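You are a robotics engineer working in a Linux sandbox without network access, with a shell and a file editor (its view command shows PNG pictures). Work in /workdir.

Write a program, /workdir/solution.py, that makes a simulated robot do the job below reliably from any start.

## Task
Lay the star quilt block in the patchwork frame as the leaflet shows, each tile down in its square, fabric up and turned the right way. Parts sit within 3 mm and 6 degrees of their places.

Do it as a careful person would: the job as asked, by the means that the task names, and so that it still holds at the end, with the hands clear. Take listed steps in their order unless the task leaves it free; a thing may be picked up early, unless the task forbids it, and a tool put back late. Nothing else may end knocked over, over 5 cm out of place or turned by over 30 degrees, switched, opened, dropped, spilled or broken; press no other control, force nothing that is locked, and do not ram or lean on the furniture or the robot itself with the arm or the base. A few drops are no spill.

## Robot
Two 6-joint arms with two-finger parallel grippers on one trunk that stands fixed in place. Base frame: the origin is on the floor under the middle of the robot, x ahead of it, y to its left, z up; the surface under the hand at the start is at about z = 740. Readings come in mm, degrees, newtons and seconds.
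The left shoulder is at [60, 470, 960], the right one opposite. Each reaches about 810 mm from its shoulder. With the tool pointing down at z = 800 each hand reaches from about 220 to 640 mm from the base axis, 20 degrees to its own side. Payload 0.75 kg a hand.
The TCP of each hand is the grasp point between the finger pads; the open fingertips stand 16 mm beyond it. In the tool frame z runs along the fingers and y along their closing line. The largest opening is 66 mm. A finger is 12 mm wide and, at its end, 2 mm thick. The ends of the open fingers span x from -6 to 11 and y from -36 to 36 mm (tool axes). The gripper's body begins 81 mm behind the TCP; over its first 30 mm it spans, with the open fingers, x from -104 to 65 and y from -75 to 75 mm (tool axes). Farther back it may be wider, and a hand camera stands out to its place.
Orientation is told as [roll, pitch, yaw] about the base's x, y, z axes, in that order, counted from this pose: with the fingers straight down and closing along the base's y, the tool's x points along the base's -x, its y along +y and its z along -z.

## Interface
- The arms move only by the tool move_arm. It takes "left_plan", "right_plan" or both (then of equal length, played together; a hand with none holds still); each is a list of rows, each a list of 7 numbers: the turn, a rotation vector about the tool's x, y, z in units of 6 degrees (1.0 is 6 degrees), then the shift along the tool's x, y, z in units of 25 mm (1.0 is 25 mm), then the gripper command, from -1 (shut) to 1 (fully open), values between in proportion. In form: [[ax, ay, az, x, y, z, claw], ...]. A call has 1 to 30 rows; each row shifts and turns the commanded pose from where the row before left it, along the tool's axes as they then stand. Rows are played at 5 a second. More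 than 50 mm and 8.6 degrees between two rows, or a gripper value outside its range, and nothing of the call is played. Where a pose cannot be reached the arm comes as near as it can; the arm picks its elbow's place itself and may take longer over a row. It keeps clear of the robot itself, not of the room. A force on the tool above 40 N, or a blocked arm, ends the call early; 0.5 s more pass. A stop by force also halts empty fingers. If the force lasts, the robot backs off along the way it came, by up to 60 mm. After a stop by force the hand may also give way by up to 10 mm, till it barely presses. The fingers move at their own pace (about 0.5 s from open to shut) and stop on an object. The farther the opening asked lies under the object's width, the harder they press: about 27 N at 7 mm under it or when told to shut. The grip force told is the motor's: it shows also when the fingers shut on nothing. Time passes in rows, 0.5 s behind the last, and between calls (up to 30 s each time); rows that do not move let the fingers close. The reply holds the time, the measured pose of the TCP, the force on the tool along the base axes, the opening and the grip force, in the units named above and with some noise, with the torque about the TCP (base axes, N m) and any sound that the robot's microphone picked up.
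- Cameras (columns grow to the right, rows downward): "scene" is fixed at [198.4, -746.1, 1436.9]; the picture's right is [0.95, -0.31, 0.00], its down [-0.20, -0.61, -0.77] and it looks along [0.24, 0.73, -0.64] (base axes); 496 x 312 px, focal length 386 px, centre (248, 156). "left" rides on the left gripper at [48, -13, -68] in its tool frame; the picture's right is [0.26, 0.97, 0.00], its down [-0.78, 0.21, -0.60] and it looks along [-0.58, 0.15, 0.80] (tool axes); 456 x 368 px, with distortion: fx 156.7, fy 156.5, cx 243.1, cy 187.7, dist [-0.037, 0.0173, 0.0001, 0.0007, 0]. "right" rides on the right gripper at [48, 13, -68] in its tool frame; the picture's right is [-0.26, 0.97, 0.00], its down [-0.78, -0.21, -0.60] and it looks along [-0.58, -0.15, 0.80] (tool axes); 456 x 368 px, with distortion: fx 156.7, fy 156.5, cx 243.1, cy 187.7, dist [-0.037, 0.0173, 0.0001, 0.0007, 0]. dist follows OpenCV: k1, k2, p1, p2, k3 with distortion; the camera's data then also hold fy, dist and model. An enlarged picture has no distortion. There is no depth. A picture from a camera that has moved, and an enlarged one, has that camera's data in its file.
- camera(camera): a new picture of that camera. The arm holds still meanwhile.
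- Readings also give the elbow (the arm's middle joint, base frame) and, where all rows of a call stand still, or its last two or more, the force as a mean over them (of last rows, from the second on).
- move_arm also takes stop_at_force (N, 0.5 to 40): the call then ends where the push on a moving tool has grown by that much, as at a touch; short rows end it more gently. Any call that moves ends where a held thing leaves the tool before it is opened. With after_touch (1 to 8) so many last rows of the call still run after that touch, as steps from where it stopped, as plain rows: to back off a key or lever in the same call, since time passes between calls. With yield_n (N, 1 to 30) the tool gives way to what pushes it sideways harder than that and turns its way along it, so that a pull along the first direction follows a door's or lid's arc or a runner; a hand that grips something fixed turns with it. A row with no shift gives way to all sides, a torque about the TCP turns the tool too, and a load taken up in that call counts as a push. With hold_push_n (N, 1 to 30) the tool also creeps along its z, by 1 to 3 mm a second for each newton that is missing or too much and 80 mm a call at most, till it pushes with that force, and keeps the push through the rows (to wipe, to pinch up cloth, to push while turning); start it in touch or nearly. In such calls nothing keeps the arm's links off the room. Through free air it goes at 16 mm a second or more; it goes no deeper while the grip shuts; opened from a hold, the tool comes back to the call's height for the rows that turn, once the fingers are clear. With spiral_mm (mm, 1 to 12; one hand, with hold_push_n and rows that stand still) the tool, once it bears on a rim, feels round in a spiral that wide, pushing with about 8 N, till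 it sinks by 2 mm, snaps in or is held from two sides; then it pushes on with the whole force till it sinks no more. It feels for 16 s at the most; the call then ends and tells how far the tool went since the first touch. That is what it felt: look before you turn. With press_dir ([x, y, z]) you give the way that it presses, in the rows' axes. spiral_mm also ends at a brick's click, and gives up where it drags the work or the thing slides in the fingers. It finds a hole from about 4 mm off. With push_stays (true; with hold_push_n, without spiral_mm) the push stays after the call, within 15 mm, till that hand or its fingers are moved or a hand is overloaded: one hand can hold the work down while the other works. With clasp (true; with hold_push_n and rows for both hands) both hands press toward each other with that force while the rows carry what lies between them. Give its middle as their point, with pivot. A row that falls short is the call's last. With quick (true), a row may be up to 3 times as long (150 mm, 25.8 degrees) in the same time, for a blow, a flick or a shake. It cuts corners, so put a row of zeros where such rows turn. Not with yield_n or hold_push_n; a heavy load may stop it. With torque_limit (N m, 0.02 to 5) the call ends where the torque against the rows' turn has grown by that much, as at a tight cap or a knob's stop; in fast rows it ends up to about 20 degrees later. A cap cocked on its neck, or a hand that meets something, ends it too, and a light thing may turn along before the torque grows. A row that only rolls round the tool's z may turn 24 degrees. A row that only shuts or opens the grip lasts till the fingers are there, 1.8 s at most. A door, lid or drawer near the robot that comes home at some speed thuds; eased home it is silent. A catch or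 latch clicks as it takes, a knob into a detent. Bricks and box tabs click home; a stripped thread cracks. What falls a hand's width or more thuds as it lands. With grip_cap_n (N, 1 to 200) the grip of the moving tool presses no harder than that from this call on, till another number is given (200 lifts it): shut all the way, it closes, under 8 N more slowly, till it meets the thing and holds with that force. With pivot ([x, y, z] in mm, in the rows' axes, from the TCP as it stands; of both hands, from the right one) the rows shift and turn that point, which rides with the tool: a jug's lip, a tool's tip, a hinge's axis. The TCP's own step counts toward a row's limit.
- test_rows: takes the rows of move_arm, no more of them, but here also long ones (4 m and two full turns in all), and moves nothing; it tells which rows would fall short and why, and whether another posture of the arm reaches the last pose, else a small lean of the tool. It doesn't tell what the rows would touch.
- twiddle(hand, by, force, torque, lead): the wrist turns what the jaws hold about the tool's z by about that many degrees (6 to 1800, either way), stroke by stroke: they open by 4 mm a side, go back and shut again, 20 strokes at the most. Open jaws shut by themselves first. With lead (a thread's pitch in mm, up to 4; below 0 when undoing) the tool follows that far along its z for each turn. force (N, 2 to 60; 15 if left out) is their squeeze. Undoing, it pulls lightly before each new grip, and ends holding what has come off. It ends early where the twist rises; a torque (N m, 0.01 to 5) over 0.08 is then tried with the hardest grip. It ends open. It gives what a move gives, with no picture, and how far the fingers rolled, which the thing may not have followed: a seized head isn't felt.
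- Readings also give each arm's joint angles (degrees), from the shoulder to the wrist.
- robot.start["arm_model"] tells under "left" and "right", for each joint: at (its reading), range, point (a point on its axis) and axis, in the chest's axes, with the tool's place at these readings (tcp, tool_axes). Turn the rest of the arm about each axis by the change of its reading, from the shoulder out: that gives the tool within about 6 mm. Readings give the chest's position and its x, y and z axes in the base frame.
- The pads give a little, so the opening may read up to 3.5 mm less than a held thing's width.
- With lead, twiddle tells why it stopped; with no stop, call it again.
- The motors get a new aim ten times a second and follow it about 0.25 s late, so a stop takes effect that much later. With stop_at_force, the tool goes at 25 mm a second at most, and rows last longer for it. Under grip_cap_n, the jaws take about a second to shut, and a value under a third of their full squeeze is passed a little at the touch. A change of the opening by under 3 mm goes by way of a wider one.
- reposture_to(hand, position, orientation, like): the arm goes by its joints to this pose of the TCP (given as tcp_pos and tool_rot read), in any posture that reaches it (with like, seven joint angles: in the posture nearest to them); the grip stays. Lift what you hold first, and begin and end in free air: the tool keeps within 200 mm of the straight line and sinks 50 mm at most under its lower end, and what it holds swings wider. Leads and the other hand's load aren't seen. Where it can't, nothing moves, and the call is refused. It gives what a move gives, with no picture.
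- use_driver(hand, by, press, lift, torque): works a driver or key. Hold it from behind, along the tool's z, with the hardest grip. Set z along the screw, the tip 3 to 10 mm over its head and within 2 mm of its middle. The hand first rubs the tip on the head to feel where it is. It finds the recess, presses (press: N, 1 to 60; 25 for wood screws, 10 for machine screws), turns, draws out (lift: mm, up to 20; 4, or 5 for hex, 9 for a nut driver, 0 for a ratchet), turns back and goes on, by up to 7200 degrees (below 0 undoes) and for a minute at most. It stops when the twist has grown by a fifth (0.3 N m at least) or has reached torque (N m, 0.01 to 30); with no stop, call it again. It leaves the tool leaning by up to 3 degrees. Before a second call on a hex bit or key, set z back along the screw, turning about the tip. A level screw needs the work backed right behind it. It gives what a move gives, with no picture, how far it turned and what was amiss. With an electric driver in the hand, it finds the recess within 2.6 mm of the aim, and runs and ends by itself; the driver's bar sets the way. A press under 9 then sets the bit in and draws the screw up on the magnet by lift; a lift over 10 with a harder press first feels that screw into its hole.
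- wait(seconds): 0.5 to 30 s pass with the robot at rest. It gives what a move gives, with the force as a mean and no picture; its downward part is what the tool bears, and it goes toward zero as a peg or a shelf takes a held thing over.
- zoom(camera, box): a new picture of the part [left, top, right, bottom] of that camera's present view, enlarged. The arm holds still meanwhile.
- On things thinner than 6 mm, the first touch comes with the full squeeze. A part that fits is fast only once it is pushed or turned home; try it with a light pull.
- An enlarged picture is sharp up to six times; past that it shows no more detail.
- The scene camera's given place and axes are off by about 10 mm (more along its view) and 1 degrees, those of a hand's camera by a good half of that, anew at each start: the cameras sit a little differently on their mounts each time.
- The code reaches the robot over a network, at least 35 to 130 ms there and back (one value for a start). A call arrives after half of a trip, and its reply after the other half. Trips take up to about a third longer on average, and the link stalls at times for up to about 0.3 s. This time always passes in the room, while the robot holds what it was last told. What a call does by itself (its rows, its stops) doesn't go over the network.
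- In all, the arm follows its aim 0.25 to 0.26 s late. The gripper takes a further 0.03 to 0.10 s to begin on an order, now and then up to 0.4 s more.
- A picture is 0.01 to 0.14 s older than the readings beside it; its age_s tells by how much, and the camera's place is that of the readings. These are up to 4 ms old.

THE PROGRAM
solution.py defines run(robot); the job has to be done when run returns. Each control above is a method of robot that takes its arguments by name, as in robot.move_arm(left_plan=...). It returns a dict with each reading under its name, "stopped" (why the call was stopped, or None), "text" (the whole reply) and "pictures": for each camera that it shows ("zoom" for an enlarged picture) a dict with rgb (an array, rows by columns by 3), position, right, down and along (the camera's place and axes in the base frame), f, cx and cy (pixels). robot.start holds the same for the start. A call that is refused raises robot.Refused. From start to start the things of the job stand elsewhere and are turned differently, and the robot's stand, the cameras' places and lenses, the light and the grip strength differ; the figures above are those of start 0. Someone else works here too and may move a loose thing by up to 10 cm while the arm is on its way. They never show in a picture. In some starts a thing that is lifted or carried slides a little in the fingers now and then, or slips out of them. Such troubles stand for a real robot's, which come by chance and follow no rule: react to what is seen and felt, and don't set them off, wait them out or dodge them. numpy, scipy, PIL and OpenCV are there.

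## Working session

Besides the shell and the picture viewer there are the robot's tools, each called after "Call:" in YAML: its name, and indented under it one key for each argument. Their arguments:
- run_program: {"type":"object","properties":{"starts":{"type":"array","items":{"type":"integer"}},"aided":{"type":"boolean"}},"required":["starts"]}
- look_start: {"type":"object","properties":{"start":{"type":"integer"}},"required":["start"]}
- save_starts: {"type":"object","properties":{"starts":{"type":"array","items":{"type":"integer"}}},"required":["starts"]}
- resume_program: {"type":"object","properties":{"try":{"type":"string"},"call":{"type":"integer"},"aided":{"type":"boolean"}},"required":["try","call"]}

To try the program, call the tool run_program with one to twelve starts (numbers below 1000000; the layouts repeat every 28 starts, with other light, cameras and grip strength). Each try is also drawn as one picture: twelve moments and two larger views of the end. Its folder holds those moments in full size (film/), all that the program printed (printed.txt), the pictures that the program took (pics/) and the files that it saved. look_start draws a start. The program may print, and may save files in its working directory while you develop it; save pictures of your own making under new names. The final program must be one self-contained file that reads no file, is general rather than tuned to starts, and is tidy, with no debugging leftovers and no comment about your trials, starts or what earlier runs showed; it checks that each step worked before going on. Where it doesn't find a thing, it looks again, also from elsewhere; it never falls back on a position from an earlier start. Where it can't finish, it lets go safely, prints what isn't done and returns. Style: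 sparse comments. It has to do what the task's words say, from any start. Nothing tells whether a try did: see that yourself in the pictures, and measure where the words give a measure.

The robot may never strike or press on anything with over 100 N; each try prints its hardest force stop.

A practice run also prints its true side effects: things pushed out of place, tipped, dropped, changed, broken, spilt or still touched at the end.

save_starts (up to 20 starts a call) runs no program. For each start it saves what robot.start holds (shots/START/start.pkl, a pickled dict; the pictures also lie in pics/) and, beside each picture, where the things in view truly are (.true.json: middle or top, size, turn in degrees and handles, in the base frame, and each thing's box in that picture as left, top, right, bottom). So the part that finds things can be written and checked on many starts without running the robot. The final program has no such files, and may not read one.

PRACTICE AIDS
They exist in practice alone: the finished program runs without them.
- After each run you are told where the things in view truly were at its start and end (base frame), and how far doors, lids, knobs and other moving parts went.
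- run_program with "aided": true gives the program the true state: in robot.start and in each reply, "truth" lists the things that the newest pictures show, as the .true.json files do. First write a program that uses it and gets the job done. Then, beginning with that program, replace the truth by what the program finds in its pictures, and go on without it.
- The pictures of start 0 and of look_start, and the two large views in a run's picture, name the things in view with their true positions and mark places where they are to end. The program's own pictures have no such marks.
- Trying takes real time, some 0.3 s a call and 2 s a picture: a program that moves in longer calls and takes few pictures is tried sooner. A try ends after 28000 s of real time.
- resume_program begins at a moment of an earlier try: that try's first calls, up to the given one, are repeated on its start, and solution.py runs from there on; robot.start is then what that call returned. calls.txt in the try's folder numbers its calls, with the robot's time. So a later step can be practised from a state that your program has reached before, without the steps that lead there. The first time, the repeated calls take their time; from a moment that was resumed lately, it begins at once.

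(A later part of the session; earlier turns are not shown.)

```bash
cd /workdir && cat s1_arm.py s2_see.py
```

```text
"""Lays the star quilt block in the patchwork frame. Lengths are in mm, angles in degrees."""
import copy
import itertools

import cv2
import numpy as np
from scipy.optimize import linear_sum_assignment
from scipy.spatial.transform import Rotation

X, Y, Z = np.eye(3)


def pose(turn=(0, 0, 0), at=(0, 0, 0)):
    T = np.eye(4)
    T[:3, :3] = Rotation.from_rotvec(turn, degrees=True).as_matrix()
    T[:3, 3] = at
    return T


def about(axis, angle):
    a = np.radians(angle)
    i, j = (axis + 1) % 3, (axis + 2) % 3
    T = np.tile(np.eye(4), np.shape(a) + (1, 1))
    T[..., i, i] = T[..., j, j] = np.cos(a)
    T[..., j, i], T[..., i, j] = np.sin(a), -np.sin(a)
    return T


def shift(x=0, y=0, z=0):
    at = np.stack(np.broadcast_arrays(x, y, z), -1)
    T = np.tile(np.eye(4), at.shape[:-1] + (1, 1))
    T[..., :3, 3] = at
    return T


def inv(T):
    out = T.copy()
    out[..., :3, :3] = np.swapaxes(T[..., :3, :3], -1, -2)
    out[..., :3, 3:] = -out[..., :3, :3] @ T[..., :3, 3:]
    return out


def apply(T, points):
    return np.asarray(points, float) @ np.swapaxes(T[..., :3, :3], -1, -2) + T[..., None, :3, 3]


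def gap(A, B):
    """Turn and shift that lead from pose A to pose B, in A's axes."""
    D = inv(A) @ B
    return np.concatenate([Rotation.from_matrix(D[..., :3, :3]).as_rotvec(degrees=True), D[..., :3, 3]], -1)


def distance(A, B):
    return np.linalg.norm(A[:3, 3] - B[:3, 3])


def heading(T):
    return np.degrees(np.arctan2(T[..., 1, 0] - T[..., 0, 1], T[..., 0, 0] + T[..., 1, 1]))


def slope(T):
    return np.degrees(np.arccos(np.clip(T[..., 2, 2], -1, 1)))


def level(T, z):
    return pose(Z * heading(T), (T[0, 3], T[1, 3], z))


def wrap(angle, period=360):
    return (angle + period / 2) % period - period / 2


def grid(*axes):
    return np.array(list(itertools.product(*axes)), float)


# ---------------------------------------------------------------- arms

UPPER, FORE, WRIST = 305.9, 300.0, 199.7
TIPS = shift(3.6, 0, 16.6)
UPRIGHT, STRAIGHT = 78.78, 11.2
DOWN = about(1, 180.0)
LOWEST = np.array([-170, -100, STRAIGHT + 21, -120, 14, -172])
HIGHEST = np.array([170, 69.3, 165, 120, 122, 172])
# Spread of the faults: joint zeros, sag, links, shoulder tilt and place, camera turn and place.
SPREAD = np.array([3] * 6 + [1.5] * 4 + [3] * 6 + [1] * 2 + [8] * 3 + [1] * 3 + [8] * 3, float)


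class Arm:
    """One arm's kinematics: as its motors read it, and as it truly stands."""

    def __init__(self, name, start):
        self.name = name
        self.side = 1 if name == "left" else -1
        self.shoulder = np.array(start["arm_model"][name]["point"][1]) + start["chest position"]
        self.mount = inv(self.reading(start)) @ camera_pose(start["pictures"][name])
        self.faults = np.zeros(len(SPREAD))

    def reading(self, reply):
        turn = Rotation.from_euler("xyz", reply[self.name + "_tool_rot"], degrees=True)
        return pose(turn.as_rotvec(degrees=True), reply[self.name + "_tcp_pos"]) @ DOWN

    def chain(self, q, e=np.zeros(len(SPREAD))):
        q = np.moveaxis(q + e[:6], -1, 0)
        links = [pose((*e[16:18], 0), self.shoulder + e[18:21]) @ about(2, q[0]),
                 shift(e[10], e[11]) @ about(1, q[1] - UPRIGHT),
                 shift(UPPER + e[12]) @ about(1, q[2] - STRAIGHT),
                 shift(FORE + e[13], 0, e[14]) @ about(0, q[3]),
                 about(1, q[4]),
                 shift(0, e[15]) @ about(0, q[5]),
                 shift(WRIST) @ about(1, 90.0)]
        return list(itertools.accumulate(links, np.matmul))

    def tool(self, q):
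        return self.chain(q)[-1]

    def joints(self, T):
        w = T[..., :3, 3] - WRIST * T[..., :3, 2] - self.shoulder
        out, far = np.hypot(w[..., 0], w[..., 1]), np.linalg.norm(w, axis=-1)
        upper = np.arctan2(w[..., 2], out) + np.arccos(
            np.clip((UPPER ** 2 + far ** 2 - FORE ** 2) / (2 * UPPER * far), -1, 1))
        fore = np.arctan2(w[..., 2] - UPPER * np.sin(upper), out - UPPER * np.cos(upper))
        swing, upper, fore = np.degrees([np.arctan2(w[..., 1], w[..., 0]), upper, fore])
        M = about(1, fore) @ about(2, -swing) @ T @ about(1, -90.0)
        wrist = np.degrees([np.arctan2(M[..., 1, 0], -M[..., 2, 0]), np.arccos(np.clip(M[..., 0, 0], -1, 1)),
                            np.arctan2(M[..., 0, 1], M[..., 0, 2])])
        return np.stack([swing, UPRIGHT - upper, STRAIGHT + upper - fore, *wrist], -1)

    def tips(self, q, faults=None):
        """True pose of the point between the fingertips at these joint readings."""
        e = self.faults if faults is None else faults
        links = self.chain(q)
        at = [T[..., :3, 3] for T in links]
        masses = [(0.8, (at[1] + at[2]) / 2), (0.7, (at[2] + at[3]) / 2), (0.9, 0.6 * at[3] + 0.4 * at[6])]
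        sag = np.zeros(np.shape(q))
        for j, axis, first in ((1, 1, 0), (2, 1, 1), (3, 0, 2), (4, 1, 2)):
            moment = np.cross(Z, sum(m * (p - at[j]) for m, p in masses[first:]))
            sag[..., j] = e[5 + j] * (moment * links[j][..., :3, axis]).sum(-1) / 300
        return self.chain(q + sag, e)[-1] @ TIPS

    def camera(self, q, faults=None):
        e = self.faults if faults is None else faults
        return self.tips(q, e) @ inv(TIPS) @ self.mount @ pose(e[21:24], e[24:27])

    def solve(self, T, rounds=6):
        """Joint readings at which the fingertips truly stand at T."""
        q = self.joints(T @ inv(TIPS))
        for _ in range(rounds):
            q = self.joints(T @ inv(self.tips(q)) @ self.tool(q))
        return q


def finger_section(width, behind):
    """Corners of the +y finger at these distances behind its tip, in the fingertips' axes."""
    b = np.asarray(behind, float)
    inner, outer = width / 2 + 0 * b, width / 2 + 1.8 + 0.37 * b
    return np.concatenate([np.stack(p, -1) for p in (
        (-5 - 0.17 * b, inner, -b), (5 + 0.38 * b, inner, -b),
        (5 + 0.23 * b, outer, -b), (-5 - 0.17 * b, outer, -b))])


def finger_solids(width):
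    parts = finger_section(width, (0, 45)), grid((-26, 20), (width / 2, width / 2 + 24), (-45, -70))
    root = grid((-36, 5), (width / 2 - 3, width / 2 + 24), (-62, -85))
    return [part * (1, s, 1) for part in (np.vstack(parts), root) for s in (1, -1)]


def leeway(q):
    return np.minimum(q - LOWEST, HIGHEST - q).min(-1)


def camera_pose(picture):
    U, _, V = np.linalg.svd(np.array([picture["right"], picture["down"], picture["along"]]).T)
    T = shift(*picture["position"])
    T[:3, :3] = U @ V
    return T


# ---------------------------------------------------------------- pictures

class View:
    """A hand camera's picture and the pose it was taken from."""

    def __init__(self, picture, T, white):
        self.rgb = cv2.GaussianBlur(np.float32(picture["rgb"]), (0, 0), 0.6)
        self.log = np.log(self.rgb + 20)
        self.focal = np.array([picture["f"], picture.get("fy", picture["f"])])
        self.centre = np.array([picture["cx"], picture["cy"]]) - 0.5
        self.dist = picture.get("dist", np.zeros(5))
        self.T, self.tint = T, self.rgb / np.float32(white)
        # What is overexposed but still lacks red is the green fabric.
        self.tint[(self.rgb[..., 1] > 248) & (self.tint[..., 0] < 0.97 * self.tint[..., 1])] = TONES[GREEN]
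        self.free = np.zeros(self.rgb.shape[:2], np.uint8)
        self.free[2:-2, 2:-2] = 1

    def project(self, T, points):
        Q = apply(inv(self.T) @ T, points)
        xy = Q[..., :2] / np.maximum(Q[..., 2:], np.linalg.norm(Q[..., :2], axis=-1, keepdims=True) / 4 + 1e-6)
        x, y = xy[..., 0], xy[..., 1]
        k1, k2, p1, p2, k3 = self.dist
        r = x * x + y * y
        bend = 1 + r * (k1 + r * (k2 + r * k3))
        return np.stack([x * bend + 2 * p1 * x * y + p2 * (r + 2 * x * x),
                         y * bend + p1 * (r + 2 * y * y) + 2 * p2 * x * y], -1) * self.focal + self.centre

    def without(self, solids):
        """The same view, less what these convex solids (pose, corners) hide."""
        view = copy.copy(self)
        view.free = self.free.copy()
        for T, corners in solids:
            points = (corners + np.linspace(0, 1, 6)[:, None, None, None] * (corners[:, None] - corners)).reshape(-1, 3)
            local = apply(inv(self.T) @ T, points)
            points = points[local[:, 2] > 0.2 * np.linalg.norm(local, axis=1)]
            if len(points):
                hull = cv2.convexHull(np.int32(np.round(self.project(T, points))))
                cv2.fillConvexPoly(view.free, hull, 0)
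                cv2.polylines(view.free, [hull], True, 0, 3)
        return view


def sample(image, uv):
    uv = np.float32(uv)
    flat = uv.reshape(-1, uv.shape[-2], 2)
    return cv2.remap(image, flat[..., 0], flat[..., 1], cv2.INTER_LINEAR).reshape(uv.shape[:-1] + image.shape[2:])


def crossings(view, T, points, along):
    """Where these points of edges lie in the picture, and the way across each edge there."""
    uv = view.project(T, points)
    tangent = view.project(T, points + along / 2) - uv
    return uv, tangent[:, ::-1] * (1, -1) / (np.linalg.norm(tangent, axis=1, keepdims=True) + 1e-9)


def trace(view, T, edges, reach, shade):
    """Seeks each model edge point across its edge, where the shade falls most steeply."""
    points, along, outward = edges
    uv, normal = crossings(view, T, points, along)
    scale = 2 * (normal * (view.project(T, points + outward / 2) - uv)).sum(1)
    normal *= np.sign(scale)[:, None]
    span = np.clip(reach * abs(scale), 2.0, 40)
    k = np.linspace(-1, 1, 31)
    line = uv[:, None] + (span[:, None] * k)[..., None] * normal[:, None]
    half = np.maximum(span / 15, 0.7)[:, None, None] * normal[:, None]
    fall = shade(sample(view.rgb, line - half)) - shade(sample(view.rgb, line + half))
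    fall *= (sample(view.free, line - 3 * half) > 0) & (sample(view.free, line + 3 * half) > 0)
    i, j = np.arange(len(points)), 1 + np.argmax((fall * (1 - 0.3 * k * k))[:, 1:-1], 1)
    before, peak, after = fall[i, j - 1], fall[i, j], fall[i, j + 1]
    off = (k[j] + np.clip((before - after) / (2 * (before - 2 * peak + after) - 1e-6), -1, 1) / 15) * span
    seen = (sample(view.free, uv) > 0) & (abs(scale) > 0.15)
    good = seen & (peak > 8) & (np.minimum(before, after) > 0) & (peak >= np.maximum(before, after))
    return (points[good], (uv + off[:, None] * normal)[good], normal[good], span[good]), seen.sum()


class Fit:
    """Moves a model from its guessed pose till its edges lie on those in the pictures."""

    def __init__(self, views, guess, spread, find, reaches):
        self.T = guess
        prior = np.diag(1 / np.square(spread, dtype=float))
        nudges = np.array([np.eye(4)] + [pose(d[:3], d[3:]) for d in np.eye(6) / 100])
        for reach in reaches:
            found, seen = zip(*(find(view, self.T, reach) for view in views))
            span = np.concatenate([f[3] for f in found])
            for _ in range(3):
                miss = np.hstack([((view.project(self.T @ nudges, points) - uv) * normal).sum(-1)
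                                  for view, (points, uv, normal, _) in zip(views, found)])
                J, miss = (miss[1:] - miss[0]).T * 100, miss[0]
                weight = (10 / span ** 2) / (1 + (miss / (0.3 * span)) ** 2) ** 2
                self.information = J.T @ (J * weight[:, None])
                d = np.linalg.solve(self.information + prior, prior @ gap(self.T, guess) - J.T @ (weight * miss))
                self.T = self.T @ pose(d[:3], d[3:])
        self.count = int((abs(miss) < 0.7).sum())
        self.share = self.count / max(sum(seen), 1)
        self.doubt = np.sqrt(np.diag(np.linalg.inv(self.information + prior)))
```

```bash
cd /workdir && cat s3_things.py s4_plan.py
```

```text
# ---------------------------------------------------------------- the things

PITCH, POCKET, CHAMFER, DEPTH, OUTER = 61.6, 24.8, 1.5, 4.5, 129.2
HALF, THICK = 24.0, 15.0
FRAME_TOP, MAT_TOP = 755.0, 743.0
MIDDLES = (np.arange(4) - 1.5) * PITCH
TILE_BOX = grid((-HALF, HALF), (-HALF, HALF), (0, -THICK))
# The leaflet on its stand in the frame's axes, and how far it may stand off that place.
LEAFLET = np.array([(x, y, z) for x, z in ((205, -15), (350, 320), (480, -15)) for y in (-190, 205)], float)
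LEAFLET_PLAY = (20, 50)

# Colours relative to the frame's rails.
YELLOW, RED, GREEN, BLACK, WHITE, RAIL, FLOOR, MAT = range(8)
TONES = np.float32([(.90, .70, .25), (.93, .50, .58), (.75, .95, .93), (.30, .30, .35),
                    (1.05, 1.08, 1.17), (1, 1, 1), (.88, .75, .57), (.33, .58, .50)])
NAMES = ("yellow and black", "red and white", "green")
OTHER_HALF = ([BLACK], [WHITE, RAIL], [GREEN])


def colours(rgb):
    """How likely each pixel (relative to the rails) is to show each of the tones."""
    d = np.log(rgb + 0.04)[..., None, :] - np.log(TONES + 0.04)
    light = d.mean(-1)
    cost = ((d * d).sum(-1) - 3 * light ** 2) / 0.08 ** 2 + (light / 0.22) ** 2
    p = np.exp((cost.min(-1, keepdims=True) - cost) / 2)
    return p / p.sum(-1, keepdims=True)


def plan_view(views, T, half, step):
    """The tones on the plane of T, merged from these views, and where any view saw it."""
    xs, ys = (np.arange(-h, h + 1, step) for h in half)
    plane = np.stack(np.meshgrid(xs, ys, [0.0], indexing="ij"), -1)[:, :, 0]
    total, weights = 0, 1e-9
    for view in views:
        uv = view.project(T, plane)
        ray = (inv(T) @ view.T)[:3, 3] - plane
        detail = ray[..., 2] * (200 / np.linalg.norm(ray, axis=-1)) ** 3 / 200
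        weight = np.float32(detail ** 2 * (sample(view.free, uv) > 0) * (detail > 0.06))[..., None]
        total, weights = total + weight * sample(view.tint, uv), weights + weight
    seen = weights > 1e-6
    return np.float32(colours(total / weights) * seen), seen[..., 0], plane


def frame_edges():
    walls = [(m + s * POCKET, -s) for m in MIDDLES for s in (1, -1)] + [(OUTER, 1), (-OUTER, -1)]
    places = (MIDDLES[:, None] + np.linspace(-19, 19, 5)).ravel()
    return np.array([(across * at + along * t, along, across * s) for across, along in ((X, Y), (Y, X))
                     for at, s in walls for t in places]).transpose(1, 0, 2)


FRAME_EDGES = frame_edges()


def fit_frame(view, guess, spread, reaches, solids=(), marks=()):
    """Fits the frame by its edges that the solids don't hide, and by the prints (seat, print) of tiles in it."""
    rest = view.without(list(solids) + [(guess @ seat, TILE_BOX) for seat, _ in marks])
    view = view.without(solids)
    marks = [m for m in marks if face(view, guess @ m[0])[1].mean() > 0.5
             and (inv(guess @ m[0]) @ view.T)[2, 3] > 0.55 * distance(guess @ m[0], view.T)]

    def find(_, T, reach):
        points, along, outward = FRAME_EDGES
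        facing = (((inv(T) @ view.T)[:3, 3] - points) * (outward + Z)).sum(1) > 0
        points = points - CHAMFER * np.where(facing[:, None], Z, outward)
        found, seen = trace(rest, T, (points, along, outward), reach, lambda rgb: rgb[..., 2])
        for seat, known in marks:
            (points, uv, normal, span), count = follow(view, T @ seat, known, reach / 2)
            found = [np.concatenate(pair) for pair in zip(found, (apply(seat, points), uv, normal, 1.5 * span))]
            seen += count
        return found, seen

    return Fit([view], guess, spread, find, reaches)


def search_frame(view, guess, seated=()):
    """The rough pose of the frame, in which these tiles (kind, seat) lie, within some 15 cm of the guess."""
    t = np.arange(-180, 181, 3.0)
    plane = np.stack(np.meshgrid(t, t, [0.0], indexing="ij"), -1)[:, :, 0]
    off = abs(wrap(plane[..., :2], PITCH)).min(-1)
    inside = abs(plane).max(-1) < OUTER
    floor, rails = inside & (off > PITCH / 2 - POCKET), inside & (off < 6)
    pattern = np.zeros(off.shape + (len(TONES),), np.float32)
    for kind, seat in seated:
        local = apply(inv(seat), plane)[..., :2]
        floor &= abs(local).max(-1) > PITCH / 2
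        pattern[(abs(local).max(-1) < HALF) & ((local.sum(-1) > 0) | (kind == GREEN)), kind] = 2
    pattern[..., FLOOR], pattern[..., MAT] = 2 * floor - 1, -0.5 * inside - 0.5 * rails
    pattern[..., RAIL] = pattern[..., WHITE] = rails - rails.mean()
    best = (-np.inf, guess)
    for yaw, size in grid((-12, -6, 0, 6, 12), (0.9, 1, 1.1)):
        T = guess @ about(2, yaw)
        T[:3, 3] += (size - 1) * (T[:3, 3] - view.T[:3, 3])
        p, _, wide = plan_view([view], T, (345, 345), 3.0)
        _, score, _, (j, i) = cv2.minMaxLoc(cv2.matchTemplate(p[..., :4], pattern[..., :4], cv2.TM_CCORR)
                                            + cv2.matchTemplate(p[..., 4:], pattern[..., 4:], cv2.TM_CCORR))
        if score / size ** 2 > best[0]:
            best = (score / size ** 2, T @ shift(*wide[i + 60, j + 60]))
    return best[1]


def rail_colour(view, T):
    uv = view.project(T, grid((-PITCH, 0, PITCH), np.arange(-120, 121, 10), [0]))
    return np.median(sample(view.rgb, uv)[sample(view.free, uv) > 0], 0)


def calibrate(arms, sightings):
    """Fits both arms' faults and the frame's place to sightings (arm, joints, frame in camera, information)."""
    n = len(SPREAD)
    frames = np.array([arm.camera(q, 0 * SPREAD) @ seen for arm, q, seen, _ in sightings])
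    x = np.r_[np.zeros(n * len(arms)), np.median(frames[:, :2, 3], 0), np.median(heading(frames))]
    prior = np.concatenate([1 / SPREAD ** 2] * len(arms) + [[0, 0, 0]])
    slack = np.diag([0.05 ** 2] * 3 + [0.3 ** 2] * 3)
    for loose in (100, 30, 10, 10):
        H, b, misses = np.diag(prior + 1e-6), -prior * x, []
        for k, arm in enumerate(arms):
            own = [s for s in sightings if s[0] is arm]
            if not own:
                continue
            q, seen, information = (np.array([s[i] for s in own]) for i in (1, 2, 3))
            W = np.linalg.cholesky(np.linalg.inv(4 * np.linalg.inv(information) + slack)).transpose(0, 2, 1)
            used = np.r_[k * n:(k + 1) * n, -3:0]

            def miss(p):
                return (W @ gap(arm.camera(q, p[:n]) @ seen, pose(Z * p[-1], (p[-3], p[-2], FRAME_TOP)))[..., None])[..., 0]

            r = miss(x[used])
            J = np.stack([miss(x[used] + d) - r for d in np.eye(n + 3) / 100], -1) * 100
            size = np.linalg.norm(r, axis=1)
            weight = 1 / (1 + (size / loose) ** 2)
            H[np.ix_(used, used)] += np.einsum("s,sia,sib->ab", weight, J, J)
            b[used] -= np.einsum("s,sia,si->a", weight, J, r)
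            misses += list(size)
        x = x + np.linalg.solve(H, b)
    for k, arm in enumerate(arms):
        arm.faults = x[k * n:(k + 1) * n]
    return pose(Z * x[-1], (x[-3], x[-2], FRAME_TOP)), np.array(misses)


# A tile's axes lie in the middle of its fabric; its yellow or red half is toward +x +y.
FABRIC = grid(np.arange(-20, 21, 4), np.arange(-20, 21, 4), [0])
FIRST, SECOND = FABRIC.sum(1) > 4, FABRIC.sum(1) < -4
TILE_EDGES = np.array([(HALF * n + t * np.cross(Z, n), np.cross(Z, n), n)
                       for n in (X, Y, -X, -Y) for t in np.linspace(-19, 19, 12)]
                      + [(t * (X - Y), X - Y, -0.7 * (X + Y)) for t in np.linspace(-18, 18, 14)]).transpose(1, 0, 2)


def fit_tile(views, kind, guess, spread, reaches):
    def find(view, T, reach):
        points, _, outward = TILE_EDGES
        second = points.sum(1) < -1
        use = np.ones(len(points), bool)
        if kind == GREEN:
            use = abs(points).max(1) == HALF
        elif kind == YELLOW:
            use = ~second | ((((inv(T) @ view.T)[:3, 3] - points) * outward).sum(1) < 0)
        cloth = sample(view.rgb, view.project(T, FABRIC))
        tone = np.where(second[use, None], np.median(cloth[SECOND], 0), np.median(cloth[FIRST], 0))[:, None]
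        return trace(view, T, TILE_EDGES[:, use], reach,
                     lambda rgb: -np.linalg.norm((rgb - tone) * (1, 0.5, 0.5), axis=-1))

    return Fit(views, guess, spread, find, reaches)


def likeness(view, kind, T):
    """How well the picture shows such a tile at T (0 to 1), and the share of it that is in sight."""
    uv = view.project(T, FABRIC)
    free = sample(view.free, uv) > 0
    p = colours(sample(view.tint, uv))
    halves = p[FIRST & free, kind], p[SECOND & free][:, OTHER_HALF[kind]].sum(1)
    return min(h.sum() / (len(h) + 1) for h in halves), free.mean()


def tumble(view, kind, guess):
    """The pose near the guess, however steep, in which a tile best covers its colours in the picture."""
    p = colours(view.tint)
    own, other = np.float32(p[..., kind] * view.free), np.float32(p[..., OTHER_HALF[kind]].sum(-1) * view.free)
    points, _, outward = TILE_EDGES[:, :48]
    sight = (guess - view.T)[:3, 3] / distance(guess, view.T)
    rng, best = np.random.default_rng(0), guess[None]
    for size in np.geomspace(1, 0.05, 12):
        roll, pitch, yaw, x, y, far = (size * rng.normal(size=(400, 6)) * (20, 20, 12, 6, 6, 10)).T
        poses = (shift(*np.outer(sight, far)) @ best[rng.integers(len(best), size=400)] @ shift(x, y)
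                 @ about(0, roll) @ about(1, pitch) @ about(2, yaw))
        inside, around = view.project(poses, 1.1 * FABRIC), view.project(poses, points + 2 * outward)
        lowest = apply(poses, TILE_BOX)[..., 2].min(1)
        score = (sample(own, inside[:, FIRST]).mean(1) + sample(other, inside[:, SECOND]).mean(1)
                 - sample(own, around).mean(1) - sample(own, inside[:, SECOND]).mean(1) * (kind != GREEN)
                 - abs(lowest - np.clip(lowest, MAT_TOP - 3, FRAME_TOP + THICK - DEPTH)) / 30)
        best = poses[np.argsort(-score)[:20]]
    return best[0]


def spot_tiles(views, middle, half, height):
    """Rough (kind, pose) of the tiles that lie about this place and on this height."""
    T = shift(middle[0], middle[1], height + THICK + 1)
    p, _, plane = plan_view(views, T, np.add(half, 42), 2.0)
    t = np.arange(-42, 43, 2.0)
    patch = np.stack(np.meshgrid(t, t, [0.0], indexing="ij"), -1)[:, :, 0]
    found = []
    for kind in (YELLOW, RED, GREEN):
        maps = np.dstack([p[..., kind], p[..., OTHER_HALF[kind]].sum(-1)])
        yaws, scores = np.arange(0, 90 if kind == GREEN else 360, 10), []
        for yaw in yaws:
            local = apply(about(2, -yaw), patch)
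            size, diagonal = abs(local).max(-1), local.sum(-1)
            first, second, ring = (m / m.sum() for m in (
                (size < HALF) & (diagonal > 0), (size < HALF) & (diagonal < 0), abs(size - HALF - 3.5) < 2.5))
            spill = ring if kind == GREEN else ring + second / 2
            pattern = np.dstack([0.6 * first - spill, 0.4 * second - (kind == RED) * 0.1 * ring])
            scores.append(cv2.matchTemplate(maps, np.float32(pattern), cv2.TM_CCORR))
        score, which = np.max(scores, 0), np.argmax(scores, 0)
        peaks = (score > 0.48) & (score == cv2.dilate(score, np.ones((21, 21), np.uint8)))
        found += [(score[i, j], kind, T @ shift(*plane[i + 21, j + 21]) @ about(2, yaws[which[i, j]]))
                  for i, j in np.argwhere(peaks)]
    return [f[1:] for f in sorted(found, key=lambda f: -f[0])]


STEP = 0.6
FACE = np.stack(np.meshgrid(*[np.arange(-37, 38) * STEP] * 2, [0.0], indexing="ij"), -1)[:, :, 0]


def green_dots():
    """The green fabric's staggered rows of dots, which tell how that tile is turned."""
    across, along = np.moveaxis(2 * np.pi * (FACE[..., :2] - (1.26, 4.72)) / (6.33, 7.27), -1, 0)
    return np.float32(np.dstack([np.cos(across) + 2 * np.cos(across / 2) * np.cos(along)] * 3))


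def face(view, T):
    """The fabric of a tile at T as seen from straight above, and where it is in sight."""
    uv = view.project(T, FACE)
    return sample(view.log, uv), np.float32(sample(view.free, uv) > 0)


def unshaded(log):
    return log - 0.8 * log.mean(-1, keepdims=True)


def detail(image, free, blur):
    fine, broad = (cv2.GaussianBlur(image * free[..., None], (0, 0), size / STEP)
                   / (cv2.GaussianBlur(free, (0, 0), size / STEP)[..., None] + 1e-6) for size in (blur, blur + 3))
    d = (fine - broad) * free[..., None]
    return d / (np.linalg.norm(d) + 1e-6)


def agreement(views, T, known):
    """How well the best of the views shows the known print at T (up to 1)."""
    return max((detail(known, free, 0.8) * detail(seen, free, 0.8)).sum() for seen, free in (face(v, T) for v in views))


def follow(view, T, known, blur):
    """Finds how far each patch of the known print lies off its place; the result is like that of trace."""
    seen, free = face(view, T)
    a, b = detail(known, free, blur), detail(seen, free, blur)
    slopes = np.stack(np.gradient(a + b, 2 * STEP, axis=(0, 1)), -1) * cv2.erode(free, None)[..., None, None]

    def patches(x):
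        return x.reshape(5, 15, 5, 15, -1).sum((1, 3)).reshape((25,) + x.shape[2:])

    power = np.square(slopes).sum((2, 3))[..., None] + 1e-12
    points = np.repeat(patches(power * FACE) / patches(power), 2, 0)
    strength, ways = np.linalg.eigh(patches(np.einsum("ijca,ijcb->ijab", slopes, slopes)))
    strength = np.maximum(strength, 1e-9)
    slid = np.einsum("pak,pa->pk", ways, patches(np.einsum("ijca,ijc->ija", slopes, a - b))) / strength
    ways = np.pad(ways.transpose(0, 2, 1).reshape(-1, 2), ((0, 0), (0, 1)))
    uv, normal = crossings(view, T, points + ways * np.clip(slid, -2 * blur, 2 * blur).reshape(-1, 1), np.cross(Z, ways))
    span = 1.6 * blur * np.sqrt(0.5 + (strength.sum() / 25 + 1e-6) / strength.ravel())
    good = span < 12 * blur
    return (points[good], uv[good], normal[good], span[good]), good.sum()


def fit_print(views, known, guess, spread):
    for _ in range(5):
        fit = Fit(views, guess, spread, lambda view, T, blur: follow(view, T, known, blur), (2.4, 1.6, 1.1, 0.7, 0.7))
        if distance(fit.T, guess) < 1.5:
            break
        guess = fit.T
    fit.agreement = agreement(views, fit.T, known)
    return fit


# ---------------------------------------------------------------- planning

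# The leaflet's block from above, far row first: each square's tile and the turn of its coloured half.
BLOCK = (((GREEN, 270), (RED, 90), (RED, 180), (GREEN, 180)),
         ((RED, 270), (YELLOW, 90), (YELLOW, 0), (RED, 0)),
         ((RED, 180), (YELLOW, 180), (YELLOW, 270), (RED, 90)),
         ((GREEN, 0), (RED, 0), (RED, 270), (GREEN, 90)))
SQUARES = [(kind, shift(-MIDDLES[row], -MIDDLES[column], THICK - DEPTH) @ about(2, float(turn)))
           for row, line in enumerate(BLOCK) for column, (kind, turn) in enumerate(line)]

# Grips: the tile's side, the hand's lean about the closing line (camera up) and the way off the middle.
SIDE, LEAN, OFF = np.array([(side, lean, off) for side in (0, 90, 180, 270) for lean, off in (
    (-18, -8), (-18, 0), (-9, 0), (0, 0), (9, 0), (18, 0), (18, 10), (27, 0), (27, 10), (36, 0), (36, 10))], float).T
GRIP_COST = (LEAN / np.where(LEAN > 0, 70, 25)) ** 2 + abs(OFF) / 50
# Ways to come at a tile: twisted, tilted, or gripping higher up.
TWIST, TILT, HIGHER = grid((0, 10, -10, 20, -20), (0, 5, -5), (0, 2.5)).T[:, :, None]
# A green tile's rows of dots may run another way than in the leaflet only if there is no other way to lay it.
OTHER_TURN = 12.0
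# Far squares are reached with the tile tipped, its low edge first.
TIPPING = np.array([0.0] + [s * a for a in range(4, 33, 4) for s in (1, -1)])
HOVER, CARRY, DROP = 45.0, 30.0, 2.0
PARTED, WIDEST = 58.0, 66.0
BODY = np.vstack([grid((-26, 20), (-76, -38, 0, 38, 76), (-86, -112)), grid((30, 60), (-30, 0, 30), [-84]),
                  grid((-50, 50), (-50, 50), [-215])]
                 + [grid([x], (-24, 0, 24), [z]) for x, z in ((-65, -97), (-109, -107), (-122, -127))])


class Tile:
    def __init__(self, kind, T):
        self.kind, self.T = kind, T
        self.square = self.seat = self.hold = self.origin = None
        self.restings, self.pushes, self.failed = 0, 0, []

    def doubts(self, arm):
        """What speaks against each grip, for being like one that has failed on this tile."""
        return sum(0.5 * (SIDE == SIDE[g]) + (np.arange(len(SIDE)) == g) for a, g in self.failed if a is arm)


def hand_points(width):
    finger = finger_section(width, (0, 4, 8, 12, 17, 24, 34, 45))
    finger = np.vstack([finger, (finger[16:24] + finger[24:]) / 2, grid((-30, 26), (width / 2, width / 2 + 24), [-60])])
    return np.vstack([finger, finger * (1, -1, 1), BODY])


class Room:
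    """A map of the heights of all that the hand must keep clear of."""
    CELL, ORIGIN, CELLS = 2.0, np.array([0, -800]), (480, 800)

    def __init__(self, frame, tiles):
        x, y = np.indices(self.CELLS, np.float32) * self.CELL + np.float32(self.ORIGIN)[:, None, None]
        heights = np.full(self.CELLS, MAT_TOP - 3, np.float32)
        heights[(x < 170) & (abs(y) < 170)] = 1500
        (foot, right, _), (top, left, tall) = LEAFLET[0], LEAFLET[3]
        x, y = x - frame[0, 3] - foot + LEAFLET_PLAY[0], y - frame[1, 3]
        under = (x > 0) & (y > right - LEAFLET_PLAY[1]) & (y < left + LEAFLET_PLAY[1])
        heights[under] = MAT_TOP + 10 + x[under] * tall / (top - foot)
        solids = [apply(frame, grid((-OUTER, OUTER), (-OUTER, OUTER), [0]))] + [apply(t.T, TILE_BOX) for t in tiles]
        for corners in sorted(solids, key=lambda c: c[:, 2].max()):
            hull = cv2.convexHull(np.int32(np.round((corners[:, :2] - self.ORIGIN) / self.CELL))[:, ::-1].copy())
            cv2.fillConvexPoly(heights, hull, float(corners[:, 2].max()))
        self.near, self.wide = (cv2.dilate(heights, cv2.getStructuringElement(cv2.MORPH_ELLIPSE, (n, n)))
                                for n in (3, 7))

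    def clearance(self, T, points):
        """Least height of the points over the map, with a narrow and a wide margin."""
        P = apply(T, points)
        cell = np.clip(np.round((P[..., :2] - self.ORIGIN) / self.CELL).astype(int), 0, np.subtract(self.CELLS, 1))
        return [(P[..., 2] - heights[cell[..., 0], cell[..., 1]]).min(-1) for heights in (self.near, self.wide)]


def pose_cost(arm, room, T, width):
    """What speaks against the fingertips standing at these poses; infinite where they cannot."""
    cost = np.full(T.shape[:-2], np.inf)
    wrist = T[..., :3, 3] - 216 * T[..., :3, 2] - arm.shoulder
    near = np.linalg.norm(wrist, axis=-1) < 630
    if near.any():
        q = arm.solve(T[near], 4)
        spare = np.minimum(leeway(q), leeway(arm.solve(shift(z=HOVER) @ T[near], 3)))
        narrow, wide = room.clearance(T[near], hand_points(width))
        cost[near] = np.where((spare > 0.5) & (narrow > 2), 0.6 * (wide < 2) + np.maximum(1 - spare / 4, 0) ** 2
                              + np.maximum(1 - (q[:, 4] - LOWEST[4]) / 15, 0), np.inf)
    return cost


def grips(twist=0.0, tilt=0.0, higher=0.0):
    depth = 10 - 5 * np.sin(np.radians(abs(LEAN))) - HALF * np.sin(np.radians(abs(tilt))) - higher
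    return about(2, SIDE) @ shift(OFF, 0, -depth) @ about(2, twist) @ about(0, tilt) @ about(1, LEAN) @ DOWN


def opening(twist):
    return min(PARTED + 0.45 * abs(twist), WIDEST)


def tipped(side, angle):
    edge = about(2, side) @ shift(0, -np.sign(angle) * HALF, -THICK)
    return edge @ about(0, angle) @ inv(edge)


def tipping_cost(angle):
    return 0.5 * (angle != 0) + abs(angle) / 16 + (angle / 14) ** 2


def pick_costs(arm, room, T):
    """Costs of taking the tile at T, by way of approach and grip."""
    poses = T @ grips(TWIST, TILT, HIGHER)
    cost = (TWIST / 20) ** 2 + abs(TILT) / 7 + HIGHER / 5 + np.where(abs(OFF) + 0.45 * abs(TWIST) > 15, np.inf, 0)
    for twist in np.unique(abs(TWIST)):
        ways = abs(TWIST[:, 0]) == twist
        cost[ways] += pose_cost(arm, room, poses[ways], opening(twist))
    return cost + GRIP_COST


def lay_costs(arm, room, seat):
    """Costs of laying a tile into this seat, by grip."""
    angle = TIPPING[:, None]
    poses = shift(z=DEPTH + DROP) @ seat @ tipped(SIDE, angle) @ grips()
    return (pose_cost(arm, room, poses, PARTED) + tipping_cost(angle)).min(0)


def resting_places(arms, frame, tiles):
    """Poses on free parts of the mat where a tile can be put down to be gripped anew."""
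    places = apply(frame, grid(np.arange(-130, 131, 15), np.r_[-330:-174:15, 180:331:15], [0]))
    for tile in tiles:
        places = places[np.linalg.norm(places[:, :2] - tile.T[:2, 3], axis=1) > 76]
    reach = np.array([np.linalg.norm(places[:, :2] - arm.shoulder[:2], axis=1) for arm in arms])
    chosen = []
    for merit in [reach.max(0)] + [abs(r - best) for r in reach for best in (470, 560)]:
        for i in np.argsort(merit + 0.2 * abs(places[:, 1] - frame[1, 3])):
            if all(np.linalg.norm(places[i] - p) > 40 for p in chosen):
                chosen.append(places[i])
                break
    turns = about(2, np.arange(0, 360, 15.0))
    return np.reshape([shift(x, y, MAT_TOP + THICK + DROP) @ turns for x, y, _ in chosen], (-1, 4, 4))


def angles(T):
    return Rotation.from_matrix((T @ DOWN)[:3, :3]).as_euler("ZXY", degrees=True)


def route(arm, room, frame, start, goal, points, laden):
    """Joint readings along a free way between two poses; a held tile stays low and level where it can."""
    t = np.linspace(0, 1, 41)[:, None]
    a, b = angles(start), angles(goal)
    A, B = start[:3, 3], goal[:3, 3]
    turn = wrap(b[0] - a[0])
    vias = [(A + B) / 2] + [(frame[0, 3] + x, y * arm.side, max(A[2], B[2]))
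                            for x, y in grid((-135, -70, 0), (40, 130, 220, 310))]
    middle = np.interp(t, (0, 0.3, 0.7, 1), (0, 1, 1, 0))
    ends = np.array([start, goal])
    need = min(14, room.clearance(ends, points)[1].min() - 2)
    spare = min(0, leeway(arm.solve(ends)).min() - 0.3)
    ways = itertools.product((turn, turn - 360 * np.sign(turn)), vias, (0, 1), (0, 0.5, 1))
    for yaw, via, pause, upright in sorted(ways, key=lambda w: (
            np.linalg.norm(A - w[1]) + np.linalg.norm(B - w[1]) + 20 * w[2] + (600 if laden else 60) * w[3])):
        knots = (0, 0.3, 0.7, 1) if pause else (0, 0.5, 0.5, 1)
        at = np.stack([np.interp(t[:, 0], knots, p) for p in zip(A, via, via, B)], -1) + 40 * upright * middle * Z
        turned = np.interp(t, (0.25, 0.75), (0, 1)) if pause else t
        r = (a + turned * np.r_[yaw, b[1:] - a[1:]]) * (1 - upright * middle * (0, 1, 1))
        path = shift(*at.T) @ about(2, r[:, 0]) @ about(0, r[:, 1]) @ about(1, r[:, 2]) @ DOWN
        if abs(np.diff(arm.joints(path @ inv(TIPS))[:, 5])).max() > 200 and abs(yaw) > 40:
            continue
        q = arm.solve(path, 4)
        if (leeway(q).min() >= spare and abs(np.diff(q, axis=0)).max() < 30
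                and room.clearance(path, points)[1].min() >= need):
            return q
    return None


def viewpoint(arm, room, place, height, roll, lean, apart):
    """A pose that shows this place with about this wrist roll and lean, if asked well apart from another view."""
    yaws, leans, back = grid(np.arange(0, 360, 15), np.arange(-20, 41, 10), np.arange(0, 201, 25)).T
    toward = arm.shoulder[:2] - place[:2]
    x, y = (place[:2] + back[:, None] * toward / np.linalg.norm(toward)).T
    poses = shift(x, y, FRAME_TOP + height) @ about(2, yaws) @ about(1, leans) @ DOWN
    camera = (poses @ inv(TIPS) @ arm.mount)[:, :3]
    sight = poses[:, :3, 2] - 0.15 * poses[:, :3, 0]
    hit = camera[:, :, 3] + sight * ((FRAME_TOP - camera[:, 2, 3]) / sight[:, 2])[:, None]
    poses[:, :2, 3] += np.stack([x, y], -1) - hit[:, :2]
    q = arm.solve(poses, 3)
    cost = abs(q[:, 5] - roll) / 40 + abs(leans - lean) / 15 + back / 30
    if apart is not None:
        cost += np.maximum(70 - np.linalg.norm((arm.camera(q) - apart)[:, :2, 3], axis=1), 0) / 5
    cost[(leeway(q) < 3) | (q[:, 4] < 25) | (room.clearance(poses, hand_points(WIDEST))[1] < 35)] = np.inf
    return poses[cost.argmin()] if np.isfinite(cost.min()) else None


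def pressing_pose(arm, room, spot, way):
    """The cost and the pose in which the shut fingers best press on this spot and draw along the way."""
    yaws, leans = grid(np.arange(0, 360, 15), np.arange(0, 51, 10)).T
    poses = shift(*spot) @ about(2, yaws) @ about(1, leans) @ DOWN @ shift(np.minimum(leans, 5))
    cost = leans / 30 + sum(pose_cost(arm, room, shift(*at) @ poses, 0) for at in (0 * way, way))
    cost[np.isfinite(cost) & (leeway(arm.solve(shift(z=-10) @ poses, 3)) < 0)] = np.inf
    return cost.min(), poses[cost.argmin()]


def drags(arms, frame, tiles, tile):
    """Ways to draw a tile that no grip reaches, best first."""
    room = Room(frame, [t for t in tiles if t is not tile])
    if any(np.isfinite(pick_costs(arm, room, tile.T).min()) for arm in arms):
        return []
    turns, lengths = grid(np.arange(0, 360, 30), (20, 45)).T
    outline, ranked = TILE_EDGES[0] - THICK * Z, []
    for way in about(2, turns)[:, :3, 0] * lengths[:, None]:
        poses = shift(*np.linspace(0.4, 1, 4) * way[:, None]) @ tile.T
        if room.clearance(poses, outline)[0].min() > -6:
            cost = min(min(pick_costs(arm, room, poses[-1]).min(), 20) for arm in arms)
            ranked.append((cost + min(np.linalg.norm(poses[-1, :3, 3] - arm.shoulder) for arm in arms) / 40, way))
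    return [way for _, way in sorted(ranked, key=lambda r: r[0])]


def covers(tile, seat):
    local = abs(inv(seat) @ tile.T)[:2]
    return (local[:, 3] < HALF + 2 + HALF * local[:, :2].sum(1)).all()


def buried(tile, tiles):
    return any(t.square is None and t.T[2, 3] > tile.T[2, 3] + 4 and covers(t, tile.T) for t in tiles)


def plan_moves(arms, frame, tiles, kind, squares):
    """The next moves toward filling these squares, best first: (arm, tile, grip, square or resting pose)."""
    loose = [t for t in tiles if t.square is None]
    lays, blockers = [], []
    for seat in (frame @ SQUARES[s][1] for s in squares):
        for in_way in [t for t in loose if covers(t, seat)], [t for t in loose if distance(t.T, seat) < 95]:
            room = Room(frame, [t for t in tiles if t not in in_way])
            cost = np.array([lay_costs(arm, room, seat) for arm in arms])
            if np.isfinite(cost).any():
                break
        any_turn = np.tile(cost.reshape(2, 4, -1).min(1), 4) + OTHER_TURN
        lays.append(np.minimum(cost, any_turn) if kind == GREEN else cost)
        blockers.append(in_way)
    own = [t for t in loose if t.kind == kind]
    picks = {}
    for tile in set(own + sum(blockers, [])):
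        room = Room(frame, [t for t in tiles if t is not tile])
        picks[tile] = np.array([pick_costs(arm, room, tile.T).min(0) + tile.doubts(arm) for arm in arms])
        if buried(tile, tiles):
            picks[tile] += 50
    places, room = resting_places(arms, frame, tiles), Room(frame, tiles)
    rests = np.stack([pose_cost(arm, room, places[:, None] @ grips(), PARTED) for arm in arms], 1)

    def moves(tile, onward, square=None):
        costs = [picks[tile] + rests + onward[:, None, None] + 1.2 + 2 * tile.restings]
        if square is not None:
            costs.append((picks[tile] + lays[square])[None])
        costs = np.concatenate(costs)
        best = np.transpose(np.unravel_index(np.argsort(costs, None)[:4], costs.shape))
        return [(costs[p, a, g], arms[a], tile, g, places[p] if p < len(places) else squares[square])
                for p, a, g in best if np.isfinite(costs[p, a, g])]

    table = [[moves(tile, (rests + GRIP_COST + lays[s]).min((1, 2), initial=np.inf), s)
              if all(t is tile for t in blockers[s]) else [] for s in range(len(squares))] for tile in own]
    costs = np.reshape([[m[0][0] if m else 99 for m in row] for row in table], (len(own), len(squares)))
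    pairs = sorted(zip(*linear_sum_assignment(costs)), key=lambda p: (not blockers[p[1]], -lays[p[1]].min()))
    ranked = [m for i, s in pairs for m in table[i][s]]
    clearing = [m for tile in sum(blockers, []) for m in moves(tile, np.zeros(len(places)))]
    return [m[1:] for m in ranked + clearing]
```

```bash
cd /workdir && cat s5_hand.py; cat s0_dbg.py; cat t1.py; cat stat.sh; cat fin.py
```

```text
# ---------------------------------------------------------------- moving

# How far each joint's command must lead its reading: against gravity, and against friction.
LEAD = np.array([0, -1.25, -0.3, 0, -0.2, 0])
FRICTION = np.array([0.15, 0.95, 0.55, 0.25, 0.35, 0.3])
ROW = np.array([6, 6, 6, 25, 25, 25])
EMPTY, PRESS, TOUCH = 40.0, 8.0, 10.0


class Stopped(Exception):
    """A motion ended before its time, or the tile left the fingers."""


def offset(A, B):
    """Turn and shift that lead from pose A to pose B, in the base's axes."""
    return (gap(A, B).reshape(B.shape[:-2] + (2, 3)) @ A[:3, :3].T).reshape(B.shape[:-2] + (6,))


class Hand(Arm):
    """An arm that is driven through the robot's controls."""

    def __init__(self, robot, name):
        super().__init__(name, robot.start)
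        self.robot = robot
        self.opening, self.holding, self.parked, self.stopped, self.white = WIDEST, False, False, False, None
        self.note(robot.start)
        self.aim, self.way = self.q, np.zeros(6)
        self.home = shift(300, 450 * self.side, 940) @ DOWN

    @property
    def at(self):
        return self.tips(self.q)

    def note(self, reply):
        self.q = self.joints(self.reading(reply))
        self.width, self.angles = reply[self.name + "_grip_width"], reply[self.name + "_joint angles"]
        self.bearing = reply[self.name + "_contact_force"][2] > TOUCH
        LOG.append(("note", self.name, reply["time_s"], self.q, getattr(self, "aim", None), self.width, reply[self.name + "_contact_force"], reply[self.name + "_finger_force"], reply.get("stopped")))  #DBG

    def send(self, steps):
        rows = [[*map(float, step / ROW), 2 * self.opening / WIDEST - 1] for step in steps]
        self.parked = False
        for k in range(0, len(rows), 30):
            try:
                reply = self.robot.move_arm(**{self.name + "_plan": rows[k:k + 30]})
                self.note(reply)
            except self.robot.Refused as refusal:
                reply = {"stopped": str(refusal)}
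            lost = self.holding and self.width < EMPTY
            if lost or reply["stopped"]:
                self.holding, self.stopped = self.holding and not lost, True
                self.aim, self.way = self.q, np.zeros(6)
                raise Stopped(reply["stopped"])

    def play(self, *legs):
        """Leads the command along these paths of the joints, and lets the arm come to rest."""
        rows = []
        for leg in legs:
            path = np.clip(np.vstack([self.aim, leg]), LOWEST - 2.5, HIGHEST + (2, 0.6, 2, 2, 2, 2))
            turns, shifts = np.linalg.norm(gap(self.tool(path[:-1]), self.tool(path[1:])).reshape(-1, 2, 3), axis=2).T
            effort = np.r_[0, np.cumsum(np.max([turns / 7, shifts / 28, abs(np.diff(path, axis=0)).max(1) / 9], 0))]
            ticks = np.linspace(0, effort[-1], int(effort[-1]) + 2)
            poses = self.tool(np.stack([np.interp(ticks, effort, joint) for joint in path.T], -1))
            rows += list(gap(poses[:-1], poses[1:]))
            self.aim = path[-1]
        self.send(rows + [np.zeros(6)] * 3)

    def travel(self, path):
        aims = []
        for before, q in zip([self.q, *path], path):
            self.way = np.where(abs(q - before) > 0.02, np.sign(q - before), self.way)
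            aims.append(q + LEAD + FRICTION * self.way)
        self.play(aims)

    def kicked(self, dq):
        """The command from which the joints can turn by dq: those that change their way get a start."""
        turned = (np.sign(dq) != self.way) & (abs(dq) > FRICTION / 4)
        self.way = np.where(turned, np.sign(dq), self.way)
        lead = self.aim - self.q + 0.7 * turned * self.way * FRICTION
        return self.q + np.clip(lead, LEAD - 2 * FRICTION - 1, LEAD + 2 * FRICTION + 1)

    def slide(self, T):
        """A short, nearly straight move."""
        dq = self.solve(T) - self.q
        start = self.kicked(dq)
        if abs(dq[1]) > 0.3:
            start[1] = self.q[1] + LEAD[1] + FRICTION[1] * np.sign(dq[1])
        self.play(start, start + dq / 2, start + dq)

    def settle(self, T, across, upright, rounds=10):
        """Corrects the arm till the fingertips stand at T within these margins; tells whether they do."""
        for k in range(rounds + 1):
            miss = offset(self.at, T)
            ease = 1 + max(k - 3, 0) / 8
            height_fits = abs(miss[5]) < upright * ease
            LOG.append(("miss", k, miss))  #DBG
            if height_fits and np.hypot(*miss[3:5]) < across * ease and abs(miss[2]) < 1.3 * across * ease:
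                return True
            if k == rounds or self.bearing and miss[5] < 0:
                return False
            J = offset(self.at, self.tips(self.q + np.eye(6) / 10)).T * 10
            weight = np.square([0.4, 0.4, 1, 1, 1, 0.15 if height_fits else 0.6])
            damping = np.square([0.5, 4, 3, 0.5, 0.5, 0.3] if height_fits else [0.5, 1.2, 1.5, 0.5, 0.5, 0.3])
            dq = np.linalg.solve((J.T * weight) @ J + np.diag(damping), J.T @ (weight * miss))
            self.play(self.kicked(dq) + dq)

    def rise(self, height):
        goal = shift(z=height) @ self.at
        for _ in range(3):
            if goal[2, 3] - self.at[2, 3] > 6:
                self.slide(goal)

    def grip(self, opening):
        self.opening, self.holding = opening, False
        self.send(np.zeros((3, 6)))

    def press(self, T, way):
        """Presses down at T with the soft joints' own spring, and draws the fingertips along the way."""
        self.slide(shift(z=-PRESS) @ T)
        dq = self.solve(shift(*way) @ self.at) - self.q
        turned = FRICTION * (np.sign(dq) - self.way) * (1, 0, 1, 1, 1, 1) / 2
        self.play(*(self.aim + turned + dq * part for part in np.linspace(0, 1, 5)))

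    def restart(self, tool):
        """Goes to this pose of the tool by the robot's own way, which makes the command known again."""
        turn = Rotation.from_matrix((tool @ DOWN)[:3, :3]).as_euler("xyz", degrees=True)
        try:
            reply = self.robot.reposture_to(hand=self.name, position=tool[:3, 3].tolist(), orientation=turn.tolist(),
                                            like=list(map(float, self.angles)))
            self.note(reply)
            self.aim = self.q if reply["stopped"] else self.joints(tool)
        except self.robot.Refused:
            say("REFUSED")  #DBG
            self.aim = self.q
        self.way = np.zeros(6)

    def recover(self):
        """Backs away upward after a stop."""
        if not self.holding and self.width > EMPTY:
            self.grip(max(self.opening, PARTED))
        self.rise(min(FRAME_TOP + 70 - self.at[2, 3], 60))
        self.restart(self.tool(np.clip(self.q, LOWEST + 2, HIGHEST - 2)))
        self.stopped = False

    def picture(self):
        return self.robot.camera(camera=self.name)["pictures"][self.name]


import pickle  #DBG
LOG = []  #DBG
TEST = None  #DBG
def say(*a):  #DBG
    import numpy  #DBG
    with numpy.printoptions(precision=1, suppress=True, linewidth=200):  #DBG
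        s = " ".join("%.1f" % x if isinstance(x, float) else str(x) for x in a)  #DBG
    LOG.append(("say", s)); open("say.txt", "a").write(s + "\n")  #DBG
def dbg(Job, robot):  #DBG
    try: Job(robot).work()  #DBG
    finally: pickle.dump(LOG, open("log.pkl", "wb"))  #DBG

_travel, _n = Hand.travel, [0]
def _drop_travel(self, path):
    if self.holding:
        _n[0] += 1
        rng = np.random.default_rng(_n[0] + int(self.shoulder[1] * 1000) % 1000)
        if _n[0] % 3 == 2:
            k = int(len(path) * rng.uniform(0.55, 1.0))
            _travel(self, path[:k])
            say("TEST DROP", self.at[:3, 3])
            self.opening, self.holding = 58, False
            self.send(np.zeros((3, 6)))
            self.opening, self.holding = 0, True
            self.send(np.zeros((3, 6)))
    _travel(self, path)
Hand.travel = _drop_travel
for r in runs/$1_*; do echo $r $(grep -c "^pick" $r/say.txt) picks $(grep -c "False$" $r/say.txt) failed $(grep -c "^TEST" $r/say.txt) drops $(grep -c "^STOP" $r/say.txt) stops $(grep -c "slid" $r/say.txt) slid $(grep -c "^gone" $r/say.txt) gone $(grep -c "put back" $r/say.txt) putback $(grep -c "NOT SEATED" $r/say.txt) notseated $(grep -c "NOT SEEN" $r/say.txt) notseen $(grep -c "frame not" $r/say.txt) noframe $(grep -c "^push" $r/say.txt) push $(grep "^tiles" $r/say.txt); done
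# plan view of the finished block from the last pictures of each run
from lg import *
import glob
ims=[]
for r in sorted(glob.glob('runs/%s_*'%sys.argv[1])):
    n=sum(e[0]=='look' for e in pickle.load(open(r+'/log.pkl','rb')))
    V=[v for v in looks(r[5:],lambda i,t:i>=n-6) if not hasattr(v,'skip')]
    t=np.arange(135,-135,-1.1);P=np.stack(np.meshgrid(t,t,[10.5],indexing='ij'),-1)[:,:,0];S=0;W=1e-30
    for v in V:
        uv=v.project(v.frame,P);ray=(inv(v.frame)@v.T)[:3,3]-P
        w=((ray[...,2]/np.linalg.norm(ray,axis=-1)**3*4e4)**6*(sample(v.free,uv)>0))[...,None];S=S+w*sample(v.tint,uv);W=W+w
    im=np.clip(S/W*215,0,255).astype(np.uint8);cv2.putText(im,r.split('start')[1],(100,128),0,.6,(0,0,255),2);ims.append(im)
ims+=[ims[0]*0]*(-len(ims)%6)
cv2.imwrite('v/f1.png',np.vstack([np.hstack(ims[i:i+6]) for i in range(0,len(ims),6)])[...,::-1])
```

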